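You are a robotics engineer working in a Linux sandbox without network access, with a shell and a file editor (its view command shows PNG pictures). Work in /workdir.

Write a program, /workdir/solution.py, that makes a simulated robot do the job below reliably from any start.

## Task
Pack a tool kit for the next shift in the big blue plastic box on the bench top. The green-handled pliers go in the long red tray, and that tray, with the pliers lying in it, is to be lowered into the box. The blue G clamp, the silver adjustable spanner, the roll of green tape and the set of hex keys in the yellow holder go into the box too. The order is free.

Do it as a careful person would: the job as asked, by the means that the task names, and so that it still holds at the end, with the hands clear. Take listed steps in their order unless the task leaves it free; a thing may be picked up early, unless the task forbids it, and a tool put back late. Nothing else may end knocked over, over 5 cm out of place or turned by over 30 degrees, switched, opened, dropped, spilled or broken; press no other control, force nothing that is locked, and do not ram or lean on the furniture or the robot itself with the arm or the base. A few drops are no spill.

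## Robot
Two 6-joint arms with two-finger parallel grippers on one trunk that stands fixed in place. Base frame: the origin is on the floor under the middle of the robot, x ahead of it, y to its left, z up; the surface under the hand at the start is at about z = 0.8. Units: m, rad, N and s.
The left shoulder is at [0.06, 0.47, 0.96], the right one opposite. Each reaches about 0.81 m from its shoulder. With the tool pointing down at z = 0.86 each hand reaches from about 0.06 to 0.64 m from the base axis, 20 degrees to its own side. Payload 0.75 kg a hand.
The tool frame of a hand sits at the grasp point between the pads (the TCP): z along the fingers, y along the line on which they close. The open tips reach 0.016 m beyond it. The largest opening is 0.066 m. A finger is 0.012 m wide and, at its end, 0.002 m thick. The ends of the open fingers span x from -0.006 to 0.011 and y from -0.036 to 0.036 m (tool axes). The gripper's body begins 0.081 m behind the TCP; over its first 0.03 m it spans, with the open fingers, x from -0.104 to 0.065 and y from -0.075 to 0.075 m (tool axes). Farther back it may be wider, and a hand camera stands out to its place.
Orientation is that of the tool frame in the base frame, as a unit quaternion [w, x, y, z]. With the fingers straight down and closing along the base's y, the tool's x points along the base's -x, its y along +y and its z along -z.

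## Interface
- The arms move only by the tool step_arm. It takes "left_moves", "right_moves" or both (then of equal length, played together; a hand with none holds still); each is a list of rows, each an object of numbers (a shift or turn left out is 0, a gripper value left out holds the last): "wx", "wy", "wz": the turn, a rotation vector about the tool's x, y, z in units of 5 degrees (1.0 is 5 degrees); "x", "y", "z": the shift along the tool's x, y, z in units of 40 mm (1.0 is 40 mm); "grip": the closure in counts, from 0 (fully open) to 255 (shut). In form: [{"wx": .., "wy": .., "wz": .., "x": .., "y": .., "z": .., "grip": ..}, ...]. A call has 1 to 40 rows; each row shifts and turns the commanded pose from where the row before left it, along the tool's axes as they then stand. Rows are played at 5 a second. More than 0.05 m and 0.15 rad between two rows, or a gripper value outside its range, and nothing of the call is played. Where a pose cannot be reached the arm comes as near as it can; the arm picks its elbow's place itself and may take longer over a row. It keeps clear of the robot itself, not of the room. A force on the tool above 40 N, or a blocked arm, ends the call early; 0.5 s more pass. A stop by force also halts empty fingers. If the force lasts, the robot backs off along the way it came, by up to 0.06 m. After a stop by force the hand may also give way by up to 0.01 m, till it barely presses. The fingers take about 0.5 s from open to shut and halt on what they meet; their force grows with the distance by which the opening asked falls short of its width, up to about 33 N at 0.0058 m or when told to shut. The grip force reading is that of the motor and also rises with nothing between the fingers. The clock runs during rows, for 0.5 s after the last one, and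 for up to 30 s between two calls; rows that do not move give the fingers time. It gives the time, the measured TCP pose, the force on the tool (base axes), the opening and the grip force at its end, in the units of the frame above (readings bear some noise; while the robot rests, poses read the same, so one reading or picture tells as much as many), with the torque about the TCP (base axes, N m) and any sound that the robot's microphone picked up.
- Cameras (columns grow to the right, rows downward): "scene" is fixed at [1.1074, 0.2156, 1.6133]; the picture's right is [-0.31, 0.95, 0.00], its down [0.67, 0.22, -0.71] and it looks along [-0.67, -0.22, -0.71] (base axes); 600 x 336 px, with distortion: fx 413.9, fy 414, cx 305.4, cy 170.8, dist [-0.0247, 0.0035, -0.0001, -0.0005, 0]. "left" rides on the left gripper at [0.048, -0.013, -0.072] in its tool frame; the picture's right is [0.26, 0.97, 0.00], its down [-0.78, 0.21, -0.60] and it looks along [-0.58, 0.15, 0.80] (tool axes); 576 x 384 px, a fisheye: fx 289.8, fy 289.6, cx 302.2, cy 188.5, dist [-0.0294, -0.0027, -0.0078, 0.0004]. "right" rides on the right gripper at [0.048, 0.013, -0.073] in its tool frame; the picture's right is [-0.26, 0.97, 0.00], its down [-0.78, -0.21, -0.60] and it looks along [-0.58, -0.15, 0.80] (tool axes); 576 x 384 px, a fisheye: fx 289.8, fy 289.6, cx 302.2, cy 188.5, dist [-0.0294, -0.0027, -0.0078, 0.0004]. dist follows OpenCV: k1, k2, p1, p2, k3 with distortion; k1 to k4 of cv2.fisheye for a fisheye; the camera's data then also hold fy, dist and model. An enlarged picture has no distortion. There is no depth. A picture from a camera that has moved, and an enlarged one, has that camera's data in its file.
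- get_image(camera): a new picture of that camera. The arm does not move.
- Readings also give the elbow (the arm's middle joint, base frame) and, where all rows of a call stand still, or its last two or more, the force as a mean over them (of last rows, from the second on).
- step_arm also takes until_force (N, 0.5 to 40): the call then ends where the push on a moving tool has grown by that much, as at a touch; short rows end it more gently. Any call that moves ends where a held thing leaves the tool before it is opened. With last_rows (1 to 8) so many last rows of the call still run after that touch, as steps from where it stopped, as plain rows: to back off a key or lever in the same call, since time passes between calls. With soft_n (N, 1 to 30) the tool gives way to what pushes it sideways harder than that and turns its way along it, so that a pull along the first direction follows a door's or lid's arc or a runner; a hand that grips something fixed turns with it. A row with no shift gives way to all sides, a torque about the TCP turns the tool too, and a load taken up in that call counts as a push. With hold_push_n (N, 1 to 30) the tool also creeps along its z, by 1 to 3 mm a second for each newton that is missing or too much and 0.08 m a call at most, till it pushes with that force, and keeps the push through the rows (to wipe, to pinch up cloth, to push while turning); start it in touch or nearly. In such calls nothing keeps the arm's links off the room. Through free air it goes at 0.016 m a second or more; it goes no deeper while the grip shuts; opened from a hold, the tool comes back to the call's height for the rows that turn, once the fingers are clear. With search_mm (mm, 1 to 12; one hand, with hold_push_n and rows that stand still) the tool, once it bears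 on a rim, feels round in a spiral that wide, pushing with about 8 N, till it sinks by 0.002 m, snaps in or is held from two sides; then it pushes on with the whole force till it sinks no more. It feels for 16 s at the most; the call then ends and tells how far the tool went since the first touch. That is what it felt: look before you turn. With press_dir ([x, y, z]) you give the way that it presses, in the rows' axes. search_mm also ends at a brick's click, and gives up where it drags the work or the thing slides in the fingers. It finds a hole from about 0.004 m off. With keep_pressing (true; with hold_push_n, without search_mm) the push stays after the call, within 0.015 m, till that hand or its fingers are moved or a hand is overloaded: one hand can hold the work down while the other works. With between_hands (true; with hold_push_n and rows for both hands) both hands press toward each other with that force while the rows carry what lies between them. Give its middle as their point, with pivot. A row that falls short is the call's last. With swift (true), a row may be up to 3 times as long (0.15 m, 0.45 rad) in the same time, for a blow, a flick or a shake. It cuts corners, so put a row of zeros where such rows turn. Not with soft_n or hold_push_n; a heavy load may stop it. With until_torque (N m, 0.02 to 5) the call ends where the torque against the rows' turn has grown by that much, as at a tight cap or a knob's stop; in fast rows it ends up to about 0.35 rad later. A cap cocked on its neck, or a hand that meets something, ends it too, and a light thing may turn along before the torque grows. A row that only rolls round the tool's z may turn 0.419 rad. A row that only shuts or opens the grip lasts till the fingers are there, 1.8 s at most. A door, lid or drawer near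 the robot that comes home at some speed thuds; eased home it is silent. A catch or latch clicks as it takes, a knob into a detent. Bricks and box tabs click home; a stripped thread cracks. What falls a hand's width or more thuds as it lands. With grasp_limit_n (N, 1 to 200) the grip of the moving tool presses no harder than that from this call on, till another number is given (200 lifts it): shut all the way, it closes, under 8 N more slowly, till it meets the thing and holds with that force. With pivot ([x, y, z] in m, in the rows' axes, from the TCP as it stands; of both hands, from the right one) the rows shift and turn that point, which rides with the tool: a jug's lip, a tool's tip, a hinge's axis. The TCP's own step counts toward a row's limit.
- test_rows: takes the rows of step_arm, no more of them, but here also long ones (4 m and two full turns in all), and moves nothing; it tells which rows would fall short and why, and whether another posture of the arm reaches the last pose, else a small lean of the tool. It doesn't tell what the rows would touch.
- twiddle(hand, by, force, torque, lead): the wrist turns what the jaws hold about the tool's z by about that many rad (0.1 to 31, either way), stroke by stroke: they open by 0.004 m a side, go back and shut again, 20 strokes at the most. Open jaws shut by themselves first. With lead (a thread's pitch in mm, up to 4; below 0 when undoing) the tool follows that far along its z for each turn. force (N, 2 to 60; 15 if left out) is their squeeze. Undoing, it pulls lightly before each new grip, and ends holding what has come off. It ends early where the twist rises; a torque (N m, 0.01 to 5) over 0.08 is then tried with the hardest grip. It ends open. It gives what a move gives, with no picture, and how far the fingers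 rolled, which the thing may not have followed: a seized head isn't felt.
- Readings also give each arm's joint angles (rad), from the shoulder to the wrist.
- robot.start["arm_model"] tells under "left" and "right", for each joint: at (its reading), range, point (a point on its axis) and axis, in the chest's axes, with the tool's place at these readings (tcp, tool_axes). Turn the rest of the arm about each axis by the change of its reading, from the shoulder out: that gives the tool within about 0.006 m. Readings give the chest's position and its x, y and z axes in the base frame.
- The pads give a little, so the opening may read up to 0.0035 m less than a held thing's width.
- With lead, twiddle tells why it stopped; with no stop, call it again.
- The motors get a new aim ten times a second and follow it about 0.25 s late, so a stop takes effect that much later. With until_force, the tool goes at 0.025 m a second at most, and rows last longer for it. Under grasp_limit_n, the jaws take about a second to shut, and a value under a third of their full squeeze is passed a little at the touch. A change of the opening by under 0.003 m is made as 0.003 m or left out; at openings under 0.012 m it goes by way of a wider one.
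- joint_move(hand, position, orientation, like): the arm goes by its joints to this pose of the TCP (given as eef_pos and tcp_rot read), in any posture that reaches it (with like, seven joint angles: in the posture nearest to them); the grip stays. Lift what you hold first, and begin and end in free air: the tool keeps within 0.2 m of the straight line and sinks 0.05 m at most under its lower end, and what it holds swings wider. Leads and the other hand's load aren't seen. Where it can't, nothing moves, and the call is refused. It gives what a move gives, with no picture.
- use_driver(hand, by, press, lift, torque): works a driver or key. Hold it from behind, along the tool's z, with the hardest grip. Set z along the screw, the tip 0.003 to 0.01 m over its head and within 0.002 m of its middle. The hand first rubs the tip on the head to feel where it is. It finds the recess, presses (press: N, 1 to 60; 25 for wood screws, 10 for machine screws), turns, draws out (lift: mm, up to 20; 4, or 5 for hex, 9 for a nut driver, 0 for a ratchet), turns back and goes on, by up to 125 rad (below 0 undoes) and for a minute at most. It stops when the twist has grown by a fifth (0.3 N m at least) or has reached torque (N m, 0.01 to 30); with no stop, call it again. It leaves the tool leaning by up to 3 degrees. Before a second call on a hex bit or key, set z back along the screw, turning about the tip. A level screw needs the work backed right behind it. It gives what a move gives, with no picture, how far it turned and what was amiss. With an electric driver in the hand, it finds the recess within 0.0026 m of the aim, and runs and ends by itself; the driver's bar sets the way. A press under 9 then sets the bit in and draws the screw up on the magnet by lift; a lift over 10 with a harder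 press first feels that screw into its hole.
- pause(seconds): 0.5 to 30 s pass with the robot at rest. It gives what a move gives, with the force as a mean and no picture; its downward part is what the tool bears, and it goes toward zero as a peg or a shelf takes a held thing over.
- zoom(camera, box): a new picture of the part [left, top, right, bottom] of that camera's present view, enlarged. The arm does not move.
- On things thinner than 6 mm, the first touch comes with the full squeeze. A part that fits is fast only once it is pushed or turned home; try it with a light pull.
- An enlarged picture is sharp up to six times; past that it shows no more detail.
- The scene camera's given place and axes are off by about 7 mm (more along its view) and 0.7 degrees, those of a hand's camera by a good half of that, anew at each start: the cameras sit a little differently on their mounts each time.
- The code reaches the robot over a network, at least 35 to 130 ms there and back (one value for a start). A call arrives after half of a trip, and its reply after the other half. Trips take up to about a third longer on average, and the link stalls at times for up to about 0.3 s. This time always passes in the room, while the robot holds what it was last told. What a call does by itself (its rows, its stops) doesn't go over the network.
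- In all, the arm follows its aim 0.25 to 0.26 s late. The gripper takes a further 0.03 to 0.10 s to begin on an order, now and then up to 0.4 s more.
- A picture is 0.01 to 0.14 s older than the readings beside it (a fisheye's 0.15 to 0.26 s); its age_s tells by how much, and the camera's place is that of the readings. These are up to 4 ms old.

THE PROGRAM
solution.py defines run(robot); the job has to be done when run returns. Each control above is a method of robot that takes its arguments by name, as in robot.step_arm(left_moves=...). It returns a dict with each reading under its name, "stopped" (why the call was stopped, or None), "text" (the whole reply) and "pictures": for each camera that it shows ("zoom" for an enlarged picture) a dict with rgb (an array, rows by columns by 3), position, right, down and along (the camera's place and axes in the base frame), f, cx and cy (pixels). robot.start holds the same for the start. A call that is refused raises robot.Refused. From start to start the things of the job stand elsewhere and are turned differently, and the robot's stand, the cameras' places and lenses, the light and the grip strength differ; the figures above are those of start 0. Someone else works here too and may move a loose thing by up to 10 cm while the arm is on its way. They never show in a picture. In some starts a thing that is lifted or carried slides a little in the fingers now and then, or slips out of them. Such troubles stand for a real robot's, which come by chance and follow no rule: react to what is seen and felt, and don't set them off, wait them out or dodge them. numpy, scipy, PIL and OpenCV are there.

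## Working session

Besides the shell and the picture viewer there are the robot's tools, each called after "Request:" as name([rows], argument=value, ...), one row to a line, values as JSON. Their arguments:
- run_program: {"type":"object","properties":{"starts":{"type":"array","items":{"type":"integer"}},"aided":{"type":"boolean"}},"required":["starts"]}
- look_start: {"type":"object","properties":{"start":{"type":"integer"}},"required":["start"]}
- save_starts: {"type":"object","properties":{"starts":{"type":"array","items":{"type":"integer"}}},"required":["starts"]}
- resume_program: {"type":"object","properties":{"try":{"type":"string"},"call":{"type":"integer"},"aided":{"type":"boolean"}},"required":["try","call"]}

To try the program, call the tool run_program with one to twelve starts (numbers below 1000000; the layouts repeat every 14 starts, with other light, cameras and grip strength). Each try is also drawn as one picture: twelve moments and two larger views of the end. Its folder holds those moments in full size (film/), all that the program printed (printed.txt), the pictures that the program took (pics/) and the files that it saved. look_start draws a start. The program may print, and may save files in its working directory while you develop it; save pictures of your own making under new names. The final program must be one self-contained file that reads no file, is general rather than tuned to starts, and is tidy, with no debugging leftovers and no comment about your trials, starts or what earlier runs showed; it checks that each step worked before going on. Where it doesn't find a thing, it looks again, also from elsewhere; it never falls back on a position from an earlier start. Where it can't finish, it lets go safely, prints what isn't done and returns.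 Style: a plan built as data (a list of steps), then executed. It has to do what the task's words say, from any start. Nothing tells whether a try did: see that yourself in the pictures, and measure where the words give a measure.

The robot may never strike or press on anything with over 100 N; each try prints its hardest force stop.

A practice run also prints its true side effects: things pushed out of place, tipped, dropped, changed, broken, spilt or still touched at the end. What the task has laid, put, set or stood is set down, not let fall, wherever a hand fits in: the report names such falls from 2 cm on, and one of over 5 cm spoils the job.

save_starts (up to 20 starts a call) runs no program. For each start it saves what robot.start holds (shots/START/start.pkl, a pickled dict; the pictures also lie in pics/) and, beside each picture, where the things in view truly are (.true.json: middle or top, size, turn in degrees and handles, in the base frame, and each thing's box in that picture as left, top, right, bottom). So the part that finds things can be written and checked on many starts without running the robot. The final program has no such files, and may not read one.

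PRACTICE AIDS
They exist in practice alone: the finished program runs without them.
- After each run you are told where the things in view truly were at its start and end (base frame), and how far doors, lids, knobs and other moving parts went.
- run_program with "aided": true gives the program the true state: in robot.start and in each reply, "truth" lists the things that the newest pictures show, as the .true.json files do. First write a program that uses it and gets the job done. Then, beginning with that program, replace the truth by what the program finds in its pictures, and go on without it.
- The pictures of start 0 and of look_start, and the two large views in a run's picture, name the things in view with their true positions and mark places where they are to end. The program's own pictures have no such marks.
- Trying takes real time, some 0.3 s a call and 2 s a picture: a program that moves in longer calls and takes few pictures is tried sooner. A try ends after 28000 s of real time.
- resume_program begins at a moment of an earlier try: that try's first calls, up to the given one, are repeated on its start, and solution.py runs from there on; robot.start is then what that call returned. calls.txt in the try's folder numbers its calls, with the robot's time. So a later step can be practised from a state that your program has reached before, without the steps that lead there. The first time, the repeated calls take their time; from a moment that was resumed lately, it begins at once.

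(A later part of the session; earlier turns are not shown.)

```bash
cd /workdir/dev; sed -n 341,680p p2.py
```

```text
            if reply["stopped"]:
                return reply["stopped"]
        return None

    def aims(self, path):
        """The commands that lead the soft joints along a path of readings, beginning with the present one."""
        weight = np.array([0, 0, -self.load.weight if self.load else 0])
        idle = [IDLE + self.torques(reading, weight, np.cross(weight, WRIST * reading[:3, 2])) for reading in path]
        joints = self.joints(np.array(path))
        shares = [(self.effort - idle[0]) / self.friction(path[0])]
        limits = np.clip(shares[0], -1.5, -0.95), np.clip(shares[0], 0.95, 1.5)
        for change in np.diff(joints, axis=0):
            shares.append(np.clip(shares[-1] + 600 * change, *limits))
        return joints + GIVE * (np.array(idle) + np.array(shares) * [self.friction(reading) for reading in path])

    def move(self, goal, pace):
        """Go to a pose in a straight line, slowly where the arm is stretched; gives why it was stopped, if it was."""
        aims, rows = self.aims([self.reading] + self.line(self.reading, self.as_read(goal), pace)), []
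        for before, after in zip(aims, aims[1:]):
            step = untwist(UPRIGHT @ inv(self.reading_at(before)) @ self.reading_at(after) @ UPRIGHT)
            swing = np.abs(after - before)[1:3].max() / np.interp(after[2], (0.75, 1.0), (0.025, 0.12))
            parts = int(max(norm(step[:3]) / 0.045, norm(step[3:]) / 0.14, swing)) + 1
            rows += [dict(zip(ROW_KEYS, (step / parts / ROW_UNITS).tolist()))] * parts
        stopped = self.play(rows + [{}] * 2)
        self.check_grip()
        return stopped

    def check_grip(self):
        if self.load and self.read("width") < 0.4 * self.load.width:
            raise Trouble(f"the {self.unload(LEVEL)} slipped out of the fingers")

    def unload(self, covariance):
        """Put the load on the map as lying under the hand; gives its name."""
        load, chart, self.load = self.load, self.chart, None
        lying = self.pose @ inv(load.holds()[1].pose)
        lying[2, 3] = BENCH
        lying = flat(*lying[:2, 3], yaw_of(lying), chart.level(load.hold.name, lying))
        chart.put(load.hold.name, load.hold.shape, lying, covariance)
        for name, (shape, pose) in load.contents.items():
            chart.put(name, shape, lying @ pose, covariance)
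        return load.hold.name

    def go(self, goal, pace=0.03):
        """Go to a pose in free air; with the arm stretched, its own friction may stop it on the way."""
        for slower in (1, 2, 3):
            stopped = self.move(goal, pace / slower)
            if not stopped:
                return
            if norm(self.span(self.reading)) < STRETCHED:
                break
        raise Trouble(f"the {self.side} arm was stopped: {stopped}")

    def soft_step(self, pose):
        """A step down that the joints can take up without pressing hard; they give more the farther out the hand is."""
        return max(0.075 * norm(self.span(self.as_read(pose))[:2]) ** 2, 0.005)

    def lower(self, goal):
        """Go down to a pose in short steps, until the hand bears on something; gives how much is left."""
        for reading in self.line(self.reading, self.as_read(goal), self.soft_step(goal)):
            self.go(nudge(reading, self.chart.poses[self.side]), 0.01)
            if self.touching():
                break
        return self.pose[2, 3] - goal[2, 3]

    def settle(self, goal, tolerance, tries=4):
        """Correct the hand's pose until it is at the goal; not where the shoulder can only lower the load."""
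        if self.load and self.duty(self.reading, WEIGHTS[self.load.hold.name]) > 0.97:
            return
        for _ in range(tries):
            miss = untwist(inv(self.pose) @ goal)
            if norm(miss[:3]) < tolerance and norm(miss[3:]) < tolerance / 0.12:
                return
            self.go(goal)

    def feel_floor(self, pose):
        """Go down until the fingertips touch, which they should at this pose, and take that as the hand's height."""
        depth = -0.005
        while not self.touching() and depth < 0.012:
            depth = max(depth, pose[2, 3] - self.pose[2, 3]) + min(0.4 * self.soft_step(pose), 0.003)
            self.go(shift(z=-depth) @ pose, 0.01)
        self.chart.poses[self.side] = shift(z=pose[2, 3] - self.pose[2, 3]) @ self.chart.poses[self.side]

    def fingers(self, opening):
        self.play([{"grip": float(np.clip(255 * (1 - opening / FULL_OPENING), 0, 255))}, {}])


# ---------------------------------------------------------------- choosing grips and places

def wire(part, step=0.01):
    """Points along the edges of a block."""
    pairs = [(a, a | bit) for a in range(8) for bit in (1, 2, 4) if not a & bit]
    return np.vstack([np.linspace(part[a], part[b], int(norm(part[a] - part[b]) / step) + 2) for a, b in pairs])


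BODY = np.vstack([wire(part) for part in HAND_BLOCKS])
PINCH = np.array([-0.003, 0, -0.012])       # where the fingers press, in the hand frame
GAPS = {"box": 0.012, "tray": 0.004}        # by how much the fingers open to let go in there
LEANS = np.array(sorted({way * angle for angle in (0, 8, 12, 16, 20, 24, 28, 32, 38, 44) for way in (1, -1)}))
AWKWARD = 9.0                               # the cost from which a thing is better moved and taken anew
ROOM = 0.09                                 # from the box, for an upright hand to work beside it


def hand_points(opening):
    return np.vstack([BODY] + [wire(part, 0.006) for part in finger_blocks(opening)])


def crowding(gap, least, wanted):
    """The cost of a gap: none if it is as wanted, infinite under the least."""
    return np.where(gap < least, np.inf, 3 * (1 - ramp(gap, least, wanted)) ** 2)


@dataclass(eq=False)
class Hold:
    """An arm's hand on a thing."""
    arm: Arm
    name: str
    shape: Shape
    grip: Grip
    pose: np.ndarray        # of the hand in the thing's frame
    cost: float


@dataclass(eq=False)
class Load:
    """A thing that is being carried."""
    hold: Hold              # as it was taken
    pose: np.ndarray        # of the hand in the thing's frame, as last seen
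    width: float            # of the fingers when they had shut on it
    origin: np.ndarray      # of the thing where it was taken
    contents: dict          # the shapes, and the poses in its frame, of what lies in it
    weight: float = 0.0

    def holds(self):
        """Two ways to set it down: held level as it hangs, or left to be turned level by the floor."""
        pinch = apply(self.hold.pose, PINCH)
        slide = self.hold.pose @ inv(self.pose)
        level = frame(turn([0, 0, yaw_of(slide)]), apply(slide, pinch)) @ shift(*-pinch)
        droop = np.arccos(min(slide[2, 2], 1))
        headroom = crowding(apply(self.pose, BODY)[:, 2].min(), 0.008, 0.025)
        return [replace(self.hold, pose=self.pose, cost=1 + headroom),
                replace(self.hold, pose=inv(level) @ self.hold.pose, cost=(droop / (8 * DEG)) ** 2)]


def hand_on(grip, flips, pitches, rolls):
    """The hand's poses in a thing's frame, at a grip and with these leans in degrees."""
    angles = np.c_[grip.yaw + flips, pitches * DEG, (rolls + grip.lean * np.cos(flips)) * DEG]
    tips = block((-0.008, 0.002), (-grip.snug / 2, grip.snug / 2), (-TIP,))
    poses = []
    for rotation in Rotation.from_euler("ZYX", angles).as_matrix():
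        x, y, _ = rotation @ PINCH
        poses.append(frame(rotation, (grip.x - x, grip.y - y, grip.tip_height - (tips @ rotation[2]).min())))
    return np.array(poses)


def clearance_cost(chart, lying, points, ignored, margin=0.0):
    """The cost of how near points in the frame of a thing, lying at a pose, come to the things not ignored."""
    cost = 0.0
    for other, shape in chart.shapes.items():
        near = apply(inv(chart.poses[other]) @ lying, points)
        near = near[(near[:, 2] < shape.height + 0.04) & (norm(near[:, :2], axis=1) < shape.radius + 0.04)]
        if other not in ignored and len(near):
            gap = shape.distance(near, shape.hollow and chart.within(lying, other))
            if shape is BOX:
                cost += crowding(gap - margin, 0, 0.034) + 5 * crowding(gap - margin, 0, 0.009)
            else:
                cost += crowding(gap - margin, -0.002, 0.012)
    return cost


def tray_grips(chart):
    """Pinches of the tray's long walls, the cheapest beside the weight of what lies in it."""
    weight = sum(0.75 * apply(inv(chart.poses["tray"]) @ chart.poses[name], (0.012, 0, 0))[0]
                 for name in chart.contents("tray")[:1])
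    return [Grip(x, y, 0, 0.0025, 0.013, 0.003, ((x - weight) / 0.03) ** 2)
            for x in weight + np.arange(-0.04, 0.041, 0.01) for y in (-0.031, 0.031)]


def holds_on(chart, arms, name, ignored=()):
    """The ways in which the arms can take a thing where it lies, the easiest first."""
    lying, shape, holds = chart.poses[name], chart.shapes[name], []
    for grip in tray_grips(chart) if name == "tray" else shape.grips:
        leans = (LEANS[np.abs(LEANS) <= limit] for limit in (grip.pitch, grip.roll))
        flips, pitches, rolls = (column.ravel() for column in np.meshgrid((0, np.pi), *leans))
        poses, points = hand_on(grip, flips, pitches, rolls), hand_points(grip.opening)
        costs = grip.cost + (pitches / grip.pitch) ** 2 + np.abs(rolls / 8) ** 3
        costs += crowding((poses[:, 2, :3] @ BODY.T).min(1) + poses[:, 2, 3], 0.008, 0.025)
        ways = [way for arm in arms for way in zip(
            costs + arm.strain(shift(z=0.03) @ lying @ poses, WEIGHTS[name]), itertools.repeat(arm), poses)]
        ways = sorted((way for way in ways if np.isfinite(way[0])), key=lambda way: way[0])
        found = (Hold(arm, name, shape, grip, pose,
                      cost + clearance_cost(chart, lying, apply(pose, points), {name, *ignored}))
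                 for cost, arm, pose in ways)
        holds += itertools.islice((hold for hold in found if np.isfinite(hold.cost)), 60)
    return sorted(holds, key=lambda hold: hold.cost)


def firm(holds):
    return [hold for hold in holds if hold.grip.firm]


def tips(hold):
    """The poses in which a held thing may be set down, level or tipped across the grip, each with its cost."""
    pinch = frame(turn([0, 0, hold.grip.yaw]), apply(hold.pose, PINCH))
    for angle in (0, 7, -7, 14, -14):
        tip = pinch @ frame(turn([angle * DEG, 0, 0])) @ inv(pinch)
        rise = -apply(tip, hold.shape.corners)[:, 2].min() if angle else 0
        yield abs(angle) / 3 + abs(rise) / 0.003, shift(z=rise) @ tip


class Places:
    """Where on the box's floor a thing can be laid with one of its holds, in the box's frame."""

    def __init__(self, chart, holds):
        self.shape = shape = holds[0].shape
        length, width, floor = BOX.hollow
        walls = np.array([length, width, length, width]) / 2
        grid = [np.arange(-(size // 0.024), size // 0.024 + 1) * 0.012 for size in (length, width)]
        x, y, turns = (column.ravel() for column in np.meshgrid(*grid, np.arange(len(HEADINGS))))
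        spun = (np.arange(len(HEADINGS)) - turns[:, None]) % len(HEADINGS)
        moved = np.c_[x, y] @ DIRECTIONS.T
        room = (walls - (shape.extents[spun] + moved)[:, ::QUARTER]).min(1)
        x, y, turns, spun, moved, room = (column[room > 0.008] for column in (x, y, turns, spun, moved, room))
        self.poses = np.array([flat(0, 0, yaw, floor) for yaw in HEADINGS])[turns]
        self.poses[:, 0, 3], self.poses[:, 1, 3] = x, y
        self.outlines = shape.extents[spun] + moved
        self.fingers = self.outlines.copy()
        self.costs, self.holds, self.tips = np.full(len(x), np.inf), np.full(len(x), None), self.poses.copy()
        over_rim = shift(z=BOX.height + 0.02) @ chart.poses["box"] @ self.poses
        ways = [(hold.cost + cost, hold, tip) for hold in holds[:200] for cost, tip in tips(hold)]
        for cost, hold, tip in sorted(ways, key=lambda way: way[0])[:250]:
            points = apply(tip @ hold.pose, hand_points(hold.grip.width + 0.02))
            heights = points[:, 2] - max(points[:, 2].min() - 0.02, 0)
            low = extents(points[heights < BOX.height + 0.012])
            gap = (walls - low[spun[:, ::QUARTER]] - moved[:, ::QUARTER]).min(1)
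            costs = cost + crowding(gap, 0.008, 0.035)
            better = np.flatnonzero(costs < self.costs)
            costs[better] += hold.arm.strain(over_rim[better] @ tip @ hold.pose, WEIGHTS[hold.name])
            better = better[costs[better] < self.costs[better]]
            self.costs[better], self.holds[better], self.tips[better] = costs[better], hold, tip
            self.fingers[better] = extents(points[heights < 0.03])[spun[better]] + moved[better]
        self.costs += crowding(room, 0.008, 0.03)
        keep = np.isfinite(self.costs)
        for column in ("poses", "outlines", "fingers", "costs", "holds", "tips"):
            setattr(self, column, getattr(self, column)[keep])


def overlap_cost(lower, under, outlines, fingers):
    """The cost of laying a thing, with its outline and the fingers', beside or on a shape with the extents under."""
    opposite = np.roll(under, 2 * QUARTER, -1)
    gap = np.minimum((-outlines - opposite).max(-1), (-fingers - opposite).max(-1) + 0.005)
    return 2 * ramp(-gap, -0.022, 0) ** 2 + lower.cover_cost * (ramp(-gap, -0.005, 0.003) + 20 * np.maximum(-gap, 0))


def arrange(places, there):
    """A place for each thing in turn, such that they cost least together; by taking some out and laying them anew."""
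    alone = [options.costs + sum(overlap_cost(*lower, options.outlines, options.fingers) for lower in there)
             for options in places]

    @functools.lru_cache(200)
    def pair(thing, other, place):
        free, fixed = places[thing], places[other]
        if other < thing:
            return overlap_cost(fixed.shape, fixed.outlines[place], free.outlines, free.fingers)
        return overlap_cost(free.shape, free.outlines, fixed.outlines[place], fixed.fingers[place])

    def costs(thing, layout):
        return alone[thing] + sum(pair(thing, *laid) for laid in layout.items())

    random, found = np.random.default_rng(0), []
    total, layout = np.inf, {}
    for heat in np.tile(np.geomspace(2, 0.05, 60), 3 * len(places) - 2):
        trial = {thing: place for thing, place in layout.items() if random.random() < 0.55}
        for thing in random.permutation([thing for thing in range(len(places)) if thing not in trial]).tolist():
            trial[thing] = np.argmin(costs(thing, trial) - heat * random.gumbel(size=len(alone[thing])))
        cost = sum(costs(thing, {other: trial[other] for other in range(thing)})[trial[thing]] for thing in trial)
        if cost < total + 20 * heat:
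            total, layout = cost, trial
            found.append((total, layout))
    return min(found, key=lambda item: item[0])[1]


def place_in_box(chart, holds, later):
    """The hold, and the pose in the box, that leave the best places for the later things."""
    there = [(shape, extents(apply(inv(chart.poses["box"]) @ chart.poses[name], shape.corners)))
             for name, shape in chart.shapes.items() if name in chart.contents("box") and name != holds[0].name]
    first = Places(chart, holds)
    if not len(first.costs):
        raise Trouble(f"no place in the box can be reached with the {holds[0].name}")
    place = arrange([first] + [places for places in later if len(places.costs)], there)[0]
    return first.holds[place], first.poses[place] @ first.tips[place]


def place_in_tray(chart, holds):
    """The hold, and the pose in the tray, by which a thing is laid along its middle.

    Where the fingers would not fit between the walls, the thing is set on its rear end with its front raised.
    """
    options = []
    for hold in holds:
        fingers = np.vstack([wire(part, MM) for part in finger_wedges(hold.grip.width + GAPS["tray"])])
        rear = hold.shape.extents[2 * QUARTER] - 0.006
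        for tilt in np.arange(0, 14, 0.5) * DEG:
            raised = shift(x=-0.012 - rear, z=TRAY.hollow[2]) @ frame(turn([0, -tilt, 0])) @ shift(x=rear)
            if TRAY.distance(apply(raised @ hold.pose, fingers), from_within=True) > 0.002:
                break
        points = apply(raised @ hold.pose, hand_points(hold.grip.width))
        for yaw in (0, np.pi):
            lying = chart.poses["tray"] @ flat(0, 0, yaw)
            cost = hold.cost + hold.arm.strain(shift(z=0.06) @ lying @ raised @ hold.pose) + (hold.pose[0, 0] > 0)
            cost += clearance_cost(chart, lying, points[points[:, 2] > 0.04], {hold.name})
            options.append((cost, hold, flat(0, 0, yaw) @ raised))
    cost, hold, seat = min(options, key=lambda option: option[0])
    if not np.isfinite(cost):
        raise Trouble(f"the tray cannot be reached with the {hold.name}")
    return hold, seat


def room_beside(chart, name, pose):
    """How far from the box the hand has to work on a thing that lies at this pose."""
    spot = [(grip.x, grip.y, 0) for grip in chart.shapes[name].grips] + [(0, 0, 0)]
    return BOX.distance(apply(inv(chart.poses["box"]) @ pose, spot[:1]))


def place_aside(chart, holds):
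    """A hold, and a free pose on the bench close by, where the box is not in the hand's way; or None."""
    name, shape = holds[0].name, holds[0].shape
    rim, _ = walk(hull(shape.corners) * [1, 1, 0], 0.008)
    steps, options = np.arange(-0.12, 0.121, 0.012), []
    for x, y, yaw in itertools.product(steps, steps, np.arange(-2, 3) * 15 * DEG):
        lying = nudge(chart.poses[name], flat(x, y, yaw))
        cost = crowding(room_beside(chart, name, lying), ROOM + 0.005, ROOM + 0.025) + norm([x, y, 0.1 * yaw]) / 0.03
        if np.isfinite(cost):
            options.append((cost + 2 * clearance_cost(chart, lying, rim, {name}, 0.008), lying))
    options = [(cost + hold.cost + hold.arm.strain(shift(z=0.03) @ lying @ hold.pose, WEIGHTS[name])
                + clearance_cost(chart, lying, apply(hold.pose, hand_points(hold.grip.opening)), {name}), hold, lying)
               for cost, lying in sorted(options, key=lambda option: option[0])[:15] for hold in holds[:15]]
    cost, hold, lying = min(options, key=lambda option: option[0], default=(np.inf, None, None))
    return (hold, lying) if np.isfinite(cost) else None
```

```bash
cd /workdir/dev; cat p3.py
```

```text
# ---------------------------------------------------------------- looking

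def at_height(pose, z):
    return shift(z=z - pose[2, 3]) @ pose


def apart(a, b):
    """How far two poses differ, with a turn counted at 0.1 m from its axis."""
    difference = untwist(inv(a) @ b)
    return norm(difference[:3]) + 0.1 * norm(difference[3:])


class Scout:
    """Moves the hands over the bench, and keeps the map up to date with the cameras."""

    def __init__(self, robot):
        self.link, self.chart = Link(robot), Map()
        self.arms = [Arm(side, self.link, self.chart) for side in SIDES]
        self.first_pictures = robot.start["pictures"]
        self.scene = View(self.first_pictures["scene"])
        self.whites = {}

    def hover(self, arm, pose, reach=EASY_REACH):
        """The pose at a height where the hand and its load clear the box."""
        height = CRUISE
        if arm.load:
            corners = np.vstack([apply(at_height(hand, 0) @ inv(arm.load.pose), arm.load.hold.shape.corners)
                                 for hand in (arm.pose, pose)])
            height = max(height, BENCH + BOX.height + 0.035 - corners[:, 2].min())
        return arm.drawn_in(at_height(pose, height), reach)

    def rise(self, arm):
        if arm.pose[2, 3] < self.hover(arm, arm.pose)[2, 3] - 0.012:
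            arm.go(self.hover(arm, arm.pose), pace=0.015)

    def travel(self, arm, goal):
        """Go up and over to a pose, with the other arm out of the way."""
        for other in self.arms:
            if other is not arm and apart(other.pose, other.home) > 0.05:
                self.rise(other)
                other.go(other.home)
        if apart(arm.pose, goal) > 0.02:
            self.rise(arm)
            arm.go(goal, pace=0.02 if arm.load else 0.03)

    def go_home(self):
        for arm in self.arms:
            self.travel(arm, arm.home)

    def hand_shot(self, arm, picture=None):
        if picture is None:
            self.link.call("pause", seconds=0.5)
            arm.check_grip()
            picture = self.link.call("get_image", camera=arm.side)["pictures"][arm.side]
        view = View(picture, self.whites.get(arm.side))
        view.cover(finger_blocks(arm.read("width")), inv(arm.mount))
        if arm.load:
            self.measure_load(arm, view)
            view.cover(arm.load.hold.shape.parts, inv(arm.load.pose @ arm.mount))
        return Shot(view, arm.side, arm.reading, arm.mount)

    def measure_load(self, arm, view):
        """Find how the carried thing lies in the hand; it may have slid or swung round the pinch."""
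        load, shape, grip = arm.load, arm.load.hold.shape, arm.load.hold.grip
        pivot = frame(turn([0, 0, grip.yaw]), apply(load.pose, PINCH))
        swings = [pivot @ frame(turn([roll * DEG, pitch * DEG, 0])) @ inv(pivot)
                  for roll, pitch in itertools.product((0, grip.wobble, -grip.wobble), (0, 15, -15, 35, -35))]
        best = None
        for hand in [load.hold.pose] + [swing @ load.pose for swing in swings]:
            match = fit(view, shape.colour, shape.contour, inv(hand @ arm.mount),
                        spread(4, 1.5, 2.5, grip.wobble, 8, min(grip.wobble, 4)), 22, pivot=pivot)
            slid = apply(inv(arm.mount @ match.pose), PINCH) - apply(load.hold.pose, PINCH)
            match.support *= norm(slid) < 0.025
            if best is None or match.in_view > 0.12 and match.support > best.support + 0.12:
                best = match
            if best.support > 0.8:
                break
        seen = inv(arm.mount @ best.pose)
        if best.support > (LIKELY if apart(seen, load.pose) < 0.025 else SURE):
            load.pose = seen
        return best

    def scene_shot(self, area):
        """An enlarged picture of an area of the bench, or None if the scene camera does not see it."""
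        camera = nudge(self.scene.stated, self.chart.poses["scene"])
        pixels = self.scene.pixels(apply(inv(camera), block(*area, (BENCH, BENCH + 0.03))))
        size = self.scene.blind.shape[::-1]
        low, high = np.clip(pixels.min(0), 0, size), np.clip(pixels.max(0), 0, size)
        if (high - low).min() < 20:
            return None
        reply = self.link.call("zoom", camera="scene", box=[int(edge) for edge in (*low, *high)])
        view = View(reply["pictures"]["zoom"], self.scene.white)
        shot = Shot(view, "scene", view.stated, np.eye(4))
        for arm in self.arms:
            view.cover(arm.parts(), inv(self.chart.camera(shot)))
        return shot

    def nearest_arm(self, point):
        return min(self.arms, key=lambda arm: norm(point[:2] - arm.shoulder[:2]))

    def search(self, name, shots, area, least, ruled_out=()):
        """Put a thing on the map where it shows best in these shots, within reach and by at least this score."""
        best = None
        for shot in filter(None, shots):
            for shape, match in self.chart.seek(shot, name, area):
                point = (self.chart.camera(shot) @ match.pose)[:2, 3]
                if match.score > least and norm(point - self.nearest_arm(point).shoulder[:2]) < 0.8 \
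                        and all(norm(point - other) > 0.03 for other in ruled_out):
                    best, least = (shot, name, shape, match), match.score
            if least > CERTAIN:
                break
        if best:
            self.chart.adopt(*best)
        return bool(best)

    def refresh(self, shot, target=None):
        """Bring the map up to date with a shot, seeking the target and what has gone; gives what it showed."""
        chart, shown = self.chart, set()
        if target in chart.shapes and target != "box":
            chart.loosen(target, spread(4, 4, 0, 0, 0, 3))
        for name in [name for name in SHAPES if shot and name in chart.shapes]:
            match, taken = chart.track(shot, name)
            sought = name == target or match.in_view > 0.6 and match.support < 0.4
            if taken or sought and self.search(name, [shot], around(chart.poses[name], 0.12), chart.shapes[name].sure):
                shown.add(name)
        return shown

    def overview(self):
        """Check the box, and what lies round it, with the scene camera."""
        return self.refresh(self.scene_shot(around(self.chart.poses["box"], 0.3)), "box")

    def look_over(self, arm, point, bearing=0.0):
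        """A shot of a point on the bench by a hand camera above it."""
        way = point[:2] - arm.shoulder[:2]
        above = flat(*arm.shoulder[:2] + way * max(1, 0.28 / norm(way)), np.arctan2(*way[::-1]) + bearing, CRUISE + 0.015)
        self.travel(arm, arm.drawn_in(above @ shift(x=-0.06), EASY_REACH))
        return self.hand_shot(arm)

    def vantages(self):
        """Shots that together cover the work area, from ever more places."""
        for ys in ((-0.6, -0.1), (0.1, 0.6), (-0.25, 0.25)):
            self.go_home()
            yield self.scene_shot(((0.25, 0.8), ys))
        for arm in self.arms:
            self.go_home()
            yield self.hand_shot(arm)
        for y, x in itertools.product((-0.1, -0.3, -0.5, 0.1, 0.3, 0.5), (0.36, 0.6)):
            yield self.look_over(self.nearest_arm(np.array([x, y])), np.array([x, y]))

    def leads(self, name):
        """The places where a thing may be, one by one, with the thing put on the map at each."""
        if name in self.chart.shapes:
            yield self.chart.poses[name][:2, 3]
        tried = []
        for shot in self.vantages():
            if self.search(name, [shot], WORK_AREA, LIKELY, tried):
                tried.append(self.chart.poses[name][:2, 3])
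                yield tried[-1]

    def find(self, name):
        """Look at a thing from above, wherever it now is; gives the things that this look showed."""
        for point in self.leads(name):
            for bearing in (0, 0.6, -0.6):
                shown = self.overview() if name == "box" else set()
                if name not in shown:
                    shown = self.refresh(self.look_over(self.nearest_arm(point), point, bearing), name)
                if name in shown:
                    return shown
            self.chart.forget(name)
        raise Trouble(f"the {name} cannot be found")

    def inspect(self, names, shown=frozenset()):
        """Make sure where these things are, unless they have just been shown."""
        for name in names:
            if name not in shown:
                shown = shown | self.find(name)

    def survey(self):
        """Calibrate the hand cameras, and put on the map what can be seen from afar."""
        self.search("box", [Shot(self.scene, "scene", self.scene.stated, np.eye(4))], WORK_AREA, LIKELY)
        for arm in self.arms:
            picture = self.first_pictures[arm.side]
            arm.mount = calibrate_mount(View(picture), arm.mount, arm.read("width"))
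            self.refresh(self.hand_shot(arm, picture))
        shots = list(itertools.islice(self.vantages(), 5))
        for arm, shot in zip(self.arms, shots[3:]):
            self.whites[arm.side] = shot.view.white
        for name in SHAPES:
            if name in self.chart.shapes or self.search(name, shots, WORK_AREA, LIKELY):
                for shot in filter(None, shots):
                    self.chart.track(shot, name)


# ---------------------------------------------------------------- handling

class Blocked(Trouble):
    """The load could not be set down there; it is still in the hand."""


class Packer(Scout):
    """Carries out the steps of a plan."""

    def __init__(self, robot, plan):
        super().__init__(robot)
        self.plan, self.made = plan, set()
        self.unproven = []                  # the holds that were tried, but did not last until the thing was let go

    def ready(self, step):
        return step.carrying is None or self.chart.seated(step.carrying, step.thing)

    def done(self, step):
        return step in self.made and self.chart.seated(step.thing, step.holder) and self.ready(step)

    def holds(self, name):
        holds = holds_on(self.chart, self.arms, name)
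        if not holds:
            raise Trouble(f"the {name} cannot be reached")
        for hold, tried in itertools.product(holds, self.unproven):
            hold.cost += tried.name == name and apart(hold.pose, tried.pose) < 0.02
        return sorted(holds, key=lambda hold: hold.cost)

    def hampered(self, name):
        """Whether a thing, as it lies, offers no firm hold by which it is easily laid in the box."""
        holds = firm(self.holds(name))
        return not holds or Places(self.chart, holds).costs.min(initial=np.inf) > AWKWARD

    def choose(self, step, holds, later):
        return place_in_box(self.chart, holds, later) if step.holder == "box" else place_in_tray(self.chart, holds)

    def later_places(self, step):
        """Where in the box the things of the other open steps could go."""
        places = []
        for other in self.plan:
            if other != step and other.holder == step.holder and other.thing in self.chart.shapes and not self.done(other):
                holds = firm(holds_on(self.chart, self.arms, other.thing))
                if not holds or holds[0].cost > AWKWARD:
                    holds = firm(holds_on(self.chart, self.arms, other.thing, ignored={"box"}))
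                places += [Places(self.chart, holds)] if holds else []
        return places

    def grasp(self, hold):
        """Bring the hand down on a thing, watching it on the way, and shut the fingers on it."""
        arm, name, grip, chart = hold.arm, hold.name, hold.grip, self.chart
        spare = (grip.opening - grip.snug) / 2 * abs(hold.pose[2, 1]) / hold.pose[2, 2]

        def goal():
            """As deep as the wide open fingers may go."""
            return chart.poses[name] @ hold.pose @ shift(z=spare)

        def check(shown):
            points = apply(hold.pose, hand_points(grip.opening))
            if not shown or chart.shapes[name] is not hold.shape or apart(goal(), planned) > 0.025:
                raise Trouble(f"the {name} did not show where expected")
            if not np.isfinite(clearance_cost(chart, chart.poses[name], points, {name}, -0.003)):
                raise Trouble(f"there is no room for the hand at the {name}")

        planned = goal()
        self.unproven.append(hold)
        arm.fingers(grip.opening)
        self.travel(arm, self.hover(arm, planned))
        self.overview()
        self.refresh(self.hand_shot(arm))
        check(True)
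        arm.settle(self.hover(arm, goal()), 6 * MM, 1)
        if arm.lower(shift(z=0.04) @ goal()) > 0.015:
            raise Trouble(f"something is in the way of the {name}")
        check(name in self.refresh(self.hand_shot(arm), name))
        arm.settle(shift(z=0.03) @ goal(), 2 * MM, 3)
        if arm.lower(shift(z=0.003) @ goal()) > 0.011:
            raise Trouble(f"the fingers came down on the {name}")
        if arm.touching():
            arm.go(shift(z=0.003) @ arm.pose, 0.01)
        if grip.snug < grip.opening - 0.003:
            arm.fingers(grip.snug)
        arm.feel_floor(shift(z=-grip.tip_height) @ chart.poses[name] @ hold.pose)
        arm.go(chart.poses[name] @ hold.pose, 0.01)
        arm.settle(chart.poses[name] @ hold.pose, 2 * MM, 2)
        arm.fingers(0)
        width = arm.read("width")
        if not max(grip.width - 0.009, 0.3 * grip.width) < width < grip.width + 0.009:
            arm.fingers(max(grip.opening, width + 0.004))
            raise Trouble(f"the fingers missed the {name}")
        lying = chart.poses[name]
        contents = {other: (chart.shapes[other], inv(lying) @ chart.poses[other]) for other in chart.contents(name)}
        taken = replace(hold, shape=hold.shape.shut or hold.shape, pose=inv(lying) @ arm.pose)
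        arm.load = Load(taken, taken.pose, width, lying, contents)
        for other in (name, *contents):
            chart.forget(other)
        self.made = {step for step in self.made if name not in (step.thing, step.carrying)}

    def pick(self, hold):
        arm = hold.arm
        self.grasp(hold)
        arm.go(shift(z=0.04) @ arm.pose, pace=0.008)
        arm.load.weight = np.clip(arm.burden(1), 0, 7)
        self.hand_shot(arm)

    def lift(self, arm):
        """Raise the load to the height of its way, and make sure that it is not sliding out of the fingers."""
        load = arm.load
        self.rise(arm)
        self.hand_shot(arm)
        if arm.read("width") < min(load.width, load.hold.grip.width) - 0.0025 and not self.chart.within(load.origin, "box"):
            raise Trouble(f"the {load.hold.name} began to slide out of the fingers")

    def lay(self, arm, step, later):
        """Bring the load down until it rests in the step's holder."""
        chart, load, holder = self.chart, arm.load, step.holder
        holds = load.holds()
        hold, seat = self.choose(step, holds, later)
        planned = chart.poses[holder] @ seat

        def goal():
            return chart.poses[holder] @ seat @ load.holds()[holds.index(hold)].pose

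        def look(shown=frozenset()):
            shown = shown | self.refresh(self.hand_shot(arm), None if holder in shown else holder)
            if holder not in shown:
                shown = self.refresh(self.scene_shot(around(planned, 0.25)), holder)
            if holder not in shown or apart(chart.poses[holder] @ seat, planned) > 0.02:
                raise Blocked(f"the {holder} did not show where expected")

        self.travel(arm, self.hover(arm, goal(), REACH))
        look(self.overview() & {"box"})
        arm.settle(self.hover(arm, goal(), REACH), 5 * MM, 2)
        heights, tolerance, pile = ((0.05,), 4 * MM, 0.025) if holder == "box" else ((0.055, 0.035), 1.3 * MM, 0)
        for height in heights:
            if arm.lower(shift(z=height) @ goal()) > 0.015:
                raise Blocked(f"something is in the way into the {holder}")
            look({"box"})
            arm.settle(at_height(goal(), arm.pose[2, 3]), tolerance)
        arm.lower(shift(z=-0.002) @ goal())
        self.hand_shot(arm)
        inside = chart.fits(load.hold.shape, arm.pose @ inv(load.pose), holder, proud=0.045)
        if not inside or arm.pose[2, 3] > goal()[2, 3] + pile + 0.015:
            raise Blocked(f"the {step.thing} did not come down in the {holder}")

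    def release(self, arm, gap):
        """Let go of the load and draw the fingers out; gives the things that a look then shows."""
        chart, rest, opening = self.chart, arm.pose, arm.read("width") + gap
        height = (rest @ inv(arm.load.pose))[2, 3]
        arm.fingers(opening)
        if arm.read("width") < min(opening, FULL_OPENING) - 0.0015:
            arm.fingers(arm.read("width") - 0.001)          # or they would jam between the tray's walls
        name = arm.unload(JUST_LAID)
        self.unproven.pop()
        laid = chart.poses[name]
        for tries_left in (2, 1, 0):
            arm.go(shift(z=0.04) @ rest, pace=0.008)
            burdened = arm.burden(1) > HANGING
            shown = self.refresh(self.hand_shot(arm), name)
            came_along = chart.poses[name][2, 3] > max(height, laid[2, 3]) + 0.024 if name in shown else burdened
            if not came_along or not tries_left:
                break
            arm.lower(rest)
            arm.go(shift(z=-0.004) @ arm.pose, pace=0.01)   # this frees a fingertip that has caught on an edge
            if tries_left == 1:
                arm.fingers(opening + 0.008)
            chart.put(name, chart.shapes[name], laid, JUST_LAID)
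        self.withdraw(arm)
        return shown

    def put(self, arm, lying):
        """Lower the load to a pose below it and leave it there."""
        arm.lower(shift(z=-0.002) @ lying @ arm.load.holds()[1].pose)
        self.release(arm, 0.005)

    def withdraw(self, arm):
        self.rise(arm)
        if arm.read("width") < FULL_OPENING - 0.004:
            arm.fingers(FULL_OPENING)

    def make_room(self, name):
        """If a thing lies too near the box for the hand to work there, move it a little way off; tells if it did."""
        cramped = 0 < room_beside(self.chart, name, self.chart.poses[name]) < ROOM
        choice = cramped and place_aside(self.chart, self.holds(name))
        if choice:
            hold, lying = choice
            self.pick(hold)
            hold.arm.go(shift(z=0.04) @ lying @ hold.pose, pace=0.01)
            self.put(hold.arm, lying)
        return bool(choice)

    def squeeze(self, name):
        """Shut a thing that lies open, where it lies."""
        hold = self.holds(name)[0]
        self.grasp(hold)
        self.inspect([name], self.release(hold.arm, 0.012))
        if self.chart.shapes[name].shut:
            raise Trouble(f"the {name} did not stay shut")

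    def perform(self, step):
        """Make a step, and look whether it holds."""
        chart, things = self.chart, [name for name in (step.thing, step.carrying) if name]
        self.inspect(["box", step.holder] + things, {"box"} & chart.shapes.keys())
        if self.done(step):
            return
        if step.holder == "tray" and self.make_room("tray"):
            self.inspect([step.holder] + things)
        if step.holder == "box" and self.hampered(step.thing) and self.make_room(step.thing):
            self.inspect(things)
        if chart.shapes[step.thing].shut:
            self.squeeze(step.thing)
        if not self.ready(step):
            raise Trouble(f"the {step.thing} does not hold the {step.carrying}")
        later, holds = self.later_places(step), self.holds(step.thing)
        hold, _ = self.choose(step, firm(holds) or holds, later)
        self.pick(hold)
        self.lift(hold.arm)
        for tries_left in (2, 1, 0):
            try:
                self.lay(hold.arm, step, later)
                break
            except Blocked:
                if not tries_left:
                    raise
                self.rise(hold.arm)
        self.made.add(step)
        self.inspect(things, self.release(hold.arm, GAPS[step.holder]))
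        if not self.done(step):
            raise Trouble(f"the {step.thing} did not stay in the {step.holder}")

    def put_back(self, arm):
        self.travel(arm, self.hover(arm, arm.load.origin @ arm.load.hold.pose))
        self.put(arm, arm.load.origin)

    def put_down(self, arm):
        self.put(arm, at_height(arm.pose @ inv(arm.load.holds()[1].pose), BENCH))

    def recover(self):
        """Leave the hands empty, open and up; a load goes back to where it was taken."""
        for arm in self.arms:
            for way in (self.put_back, self.put_down):
                with suppress(Trouble):
                    if arm.load:
                        way(arm)
            with suppress(Trouble):
                self.withdraw(arm)

    def review(self):
        """With the hands out of the way, see whether the steps that were made still hold."""
        self.go_home()
        shown = self.overview() if "box" in self.chart.shapes else set()
        self.inspect(["box"] + [step.thing for step in self.plan if step in self.made], shown)


# ---------------------------------------------------------------- the plan

@dataclass(frozen=True)
class Step:
    """Lay a thing in a holder, with another thing lying in it if one is named."""
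    thing: str
    holder: str
    carrying: str = None


PLAN = [
    Step("pliers", "tray"),
    Step("tray", "box", carrying="pliers"),
    Step("spanner", "box"),
    Step("clamp", "box"),
    Step("hex keys", "box"),
    Step("tape", "box"),
]
ROUNDS, TRIES = 3, 3        # passes through the plan, and tries of a step in each


def run(robot):
    packer = Packer(robot, PLAN)

    def attempt(action, *arguments):
        try:
            action(*arguments)
        except Trouble as trouble:
            print(f"Trouble: {trouble}.")
            packer.recover()

    attempt(packer.survey)
    for _ in range(ROUNDS):
        for step in PLAN:
            for _ in range(TRIES):
                if not packer.done(step) and packer.ready(step):
                    attempt(packer.perform, step)
        attempt(packer.review)
        if all(map(packer.done, PLAN)):
            break
    attempt(packer.go_home)
    undone = [f"the {step.thing} into the {step.holder}" for step in PLAN if not packer.done(step)]
    print(f"Not done: {', '.join(undone)}." if undone else "The kit is packed.")
```

Request:
run_program(starts=[57,71,66,60,74,80], aided=true)

```text
start 57: the program ran to its end; ended at 752 s after 523 calls; force stops 0; side effects: none; picture: runs/031_start57/film.png
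truly, at the start (base frame, m): pliers middle [0.316, 0.437, 0.808], turned 178.0 degrees; pin tray middle [0.404, 0.348, 0.812], turned -8.0 degrees; parts tote middle [0.442, 0.067, 0.86], turned -1.0 degrees; g clamp middle [0.447, -0.216, 0.813], turned -6.0 degrees; adjustable spanner middle [0.461, -0.373, 0.808], turned 157.0 degrees; insulating tape middle [0.702, -0.161, 0.809], turned 83.0 degrees; hex key set middle [0.675, 0.278, 0.814], turned 3.0 degrees
truly, at the end (base frame, m): pliers middle [0.452, 0.107, 0.816], turned 117.0 degrees; pin tray middle [0.44, 0.112, 0.816], turned -62.0 degrees; parts tote middle [0.442, 0.067, 0.86], turned -1.0 degrees; g clamp middle [0.409, -0.061, 0.823], turned 0.0 degrees; adjustable spanner middle [0.428, -0.038, 0.812], turned 179.0 degrees; insulating tape middle [0.359, 0.094, 0.813], turned 149.0 degrees; hex key set middle [0.516, 0.185, 0.818], turned 58.0 degrees
The kit is packed.

start 71: the program ran to its end; ended at 753 s after 524 calls; force stops 0; side effects: none; picture: runs/031_start71/film.png
truly, at the start (base frame, m): pliers middle [0.316, 0.437, 0.808], turned 178.0 degrees; pin tray middle [0.404, 0.348, 0.812], turned -8.0 degrees; parts tote middle [0.442, 0.067, 0.86], turned -1.0 degrees; g clamp middle [0.447, -0.216, 0.813], turned -6.0 degrees; adjustable spanner middle [0.461, -0.373, 0.808], turned 157.0 degrees; insulating tape middle [0.702, -0.161, 0.809], turned 83.0 degrees; hex key set middle [0.675, 0.278, 0.814], turned 3.0 degrees
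truly, at the end (base frame, m): pliers middle [0.435, 0.164, 0.816], turned 12.0 degrees; pin tray middle [0.447, 0.174, 0.816], turned -168.0 degrees; parts tote middle [0.442, 0.067, 0.86], turned -1.0 degrees; g clamp middle [0.408, -0.06, 0.817], turned -1.0 degrees; adjustable spanner middle [0.407, 0.072, 0.812], turned -149.0 degrees; insulating tape middle [0.464, 0.031, 0.813], turned 138.0 degrees; hex key set middle [0.523, 0.052, 0.818], turned -48.0 degrees
The kit is packed.

start 66: the program ran to its end; ended at 767 s after 529 calls; force stops 0; side effects: none; picture: runs/031_start66/film.png
truly, at the start (base frame, m): pliers middle [0.373, 0.433, 0.808], turned 167.0 degrees; pin tray middle [0.435, 0.293, 0.812], turned -179.0 degrees; parts tote middle [0.49, 0.05, 0.86], turned -90.0 degrees; g clamp middle [0.408, -0.197, 0.813], turned 10.0 degrees; adjustable spanner middle [0.376, -0.387, 0.808], turned -32.0 degrees; insulating tape middle [0.652, -0.157, 0.809], turned 179.0 degrees; hex key set middle [0.689, 0.27, 0.814], turned -3.0 degrees
truly, at the end (base frame, m): pliers middle [0.417, 0.122, 0.816], turned -1.0 degrees; pin tray middle [0.434, 0.131, 0.816], turned 0.0 degrees; parts tote middle [0.49, 0.05, 0.86], turned -90.0 degrees; g clamp middle [0.41, -0.029, 0.822], turned 1.0 degrees; adjustable spanner middle [0.436, -0.014, 0.812], turned 4.0 degrees; insulating tape middle [0.358, 0.05, 0.813], turned -61.0 degrees; hex key set middle [0.574, 0.039, 0.818], turned -30.0 degrees
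Trouble: the tray slipped out of the fingers.
Trouble: the tray slipped out of the fingers.
Trouble: the clamp did not show where expected.
The kit is packed.

start 60: the program ran to its end; ended at 677 s after 438 calls; force stops 0; side effects: none; picture: runs/031_start60/film.png
truly, at the start (base frame, m): pliers middle [0.422, 0.413, 0.808], turned 179.0 degrees; pin tray middle [0.458, 0.309, 0.812], turned 4.0 degrees; parts tote middle [0.505, 0.05, 0.86], turned -90.0 degrees; g clamp middle [0.349, -0.182, 0.813], turned -7.0 degrees; adjustable spanner middle [0.39, -0.395, 0.808], turned 16.0 degrees; insulating tape middle [0.74, -0.279, 0.809], turned -41.0 degrees; hex key set middle [0.684, 0.315, 0.814], turned 28.0 degrees
truly, at the end (base frame, m): pliers middle [0.446, 0.124, 0.816], turned -2.0 degrees; pin tray middle [0.457, 0.132, 0.816], turned -180.0 degrees; parts tote middle [0.505, 0.05, 0.86], turned -90.0 degrees; g clamp middle [0.422, -0.033, 0.823], turned 0.0 degrees; adjustable spanner middle [0.429, -0.011, 0.812], turned 0.0 degrees; insulating tape middle [0.397, 0.064, 0.813], turned 81.0 degrees; hex key set middle [0.54, 0.039, 0.818], turned -45.0 degrees
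Trouble: the pliers did not stay in the tray.
The kit is packed.

start 74: the program ran to its end; ended at 619 s after 437 calls; force stops 0; side effects: none; picture: runs/031_start74/film.png
truly, at the start (base frame, m): pliers middle [0.422, 0.413, 0.808], turned 179.0 degrees; pin tray middle [0.458, 0.309, 0.812], turned 5.0 degrees; parts tote middle [0.505, 0.05, 0.86], turned -90.0 degrees; g clamp middle [0.349, -0.182, 0.813], turned -7.0 degrees; adjustable spanner middle [0.39, -0.395, 0.808], turned 16.0 degrees; insulating tape middle [0.74, -0.279, 0.809], turned -41.0 degrees; hex key set middle [0.684, 0.315, 0.814], turned 28.0 degrees
truly, at the end (base frame, m): pliers middle [0.471, 0.135, 0.816], turned 0.0 degrees; pin tray middle [0.482, 0.142, 0.816], turned 179.0 degrees; parts tote middle [0.505, 0.05, 0.86], turned -90.0 degrees; g clamp middle [0.423, -0.03, 0.822], turned -1.0 degrees; adjustable spanner middle [0.428, 0.018, 0.812], turned -16.0 degrees; insulating tape middle [0.446, 0.061, 0.813], turned 54.0 degrees; hex key set middle [0.551, 0.048, 0.818], turned -45.0 degrees
The kit is packed.

start 80: the program ran to its end; ended at 725 s after 491 calls; force stops 0; side effects: none; picture: runs/031_start80/film.png
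truly, at the start (base frame, m): pliers middle [0.373, 0.433, 0.808], turned 167.0 degrees; pin tray middle [0.435, 0.293, 0.812], turned -179.0 degrees; parts tote middle [0.49, 0.05, 0.86], turned -90.0 degrees; g clamp middle [0.408, -0.197, 0.813], turned 10.0 degrees; adjustable spanner middle [0.376, -0.387, 0.808], turned -32.0 degrees; insulating tape middle [0.652, -0.157, 0.809], turned 179.0 degrees; hex key set middle [0.689, 0.27, 0.814], turned -3.0 degrees
truly, at the end (base frame, m): pliers middle [0.426, 0.123, 0.816], turned 0.0 degrees; pin tray middle [0.438, 0.13, 0.816], turned 1.0 degrees; parts tote middle [0.49, 0.05, 0.86], turned -90.0 degrees; g clamp middle [0.409, -0.029, 0.822], turned 1.0 degrees; adjustable spanner middle [0.432, -0.013, 0.812], turned 3.0 degrees; insulating tape middle [0.355, 0.05, 0.813], turned -120.0 degrees; hex key set middle [0.561, 0.037, 0.818], turned -44.0 degrees
The kit is packed.
```

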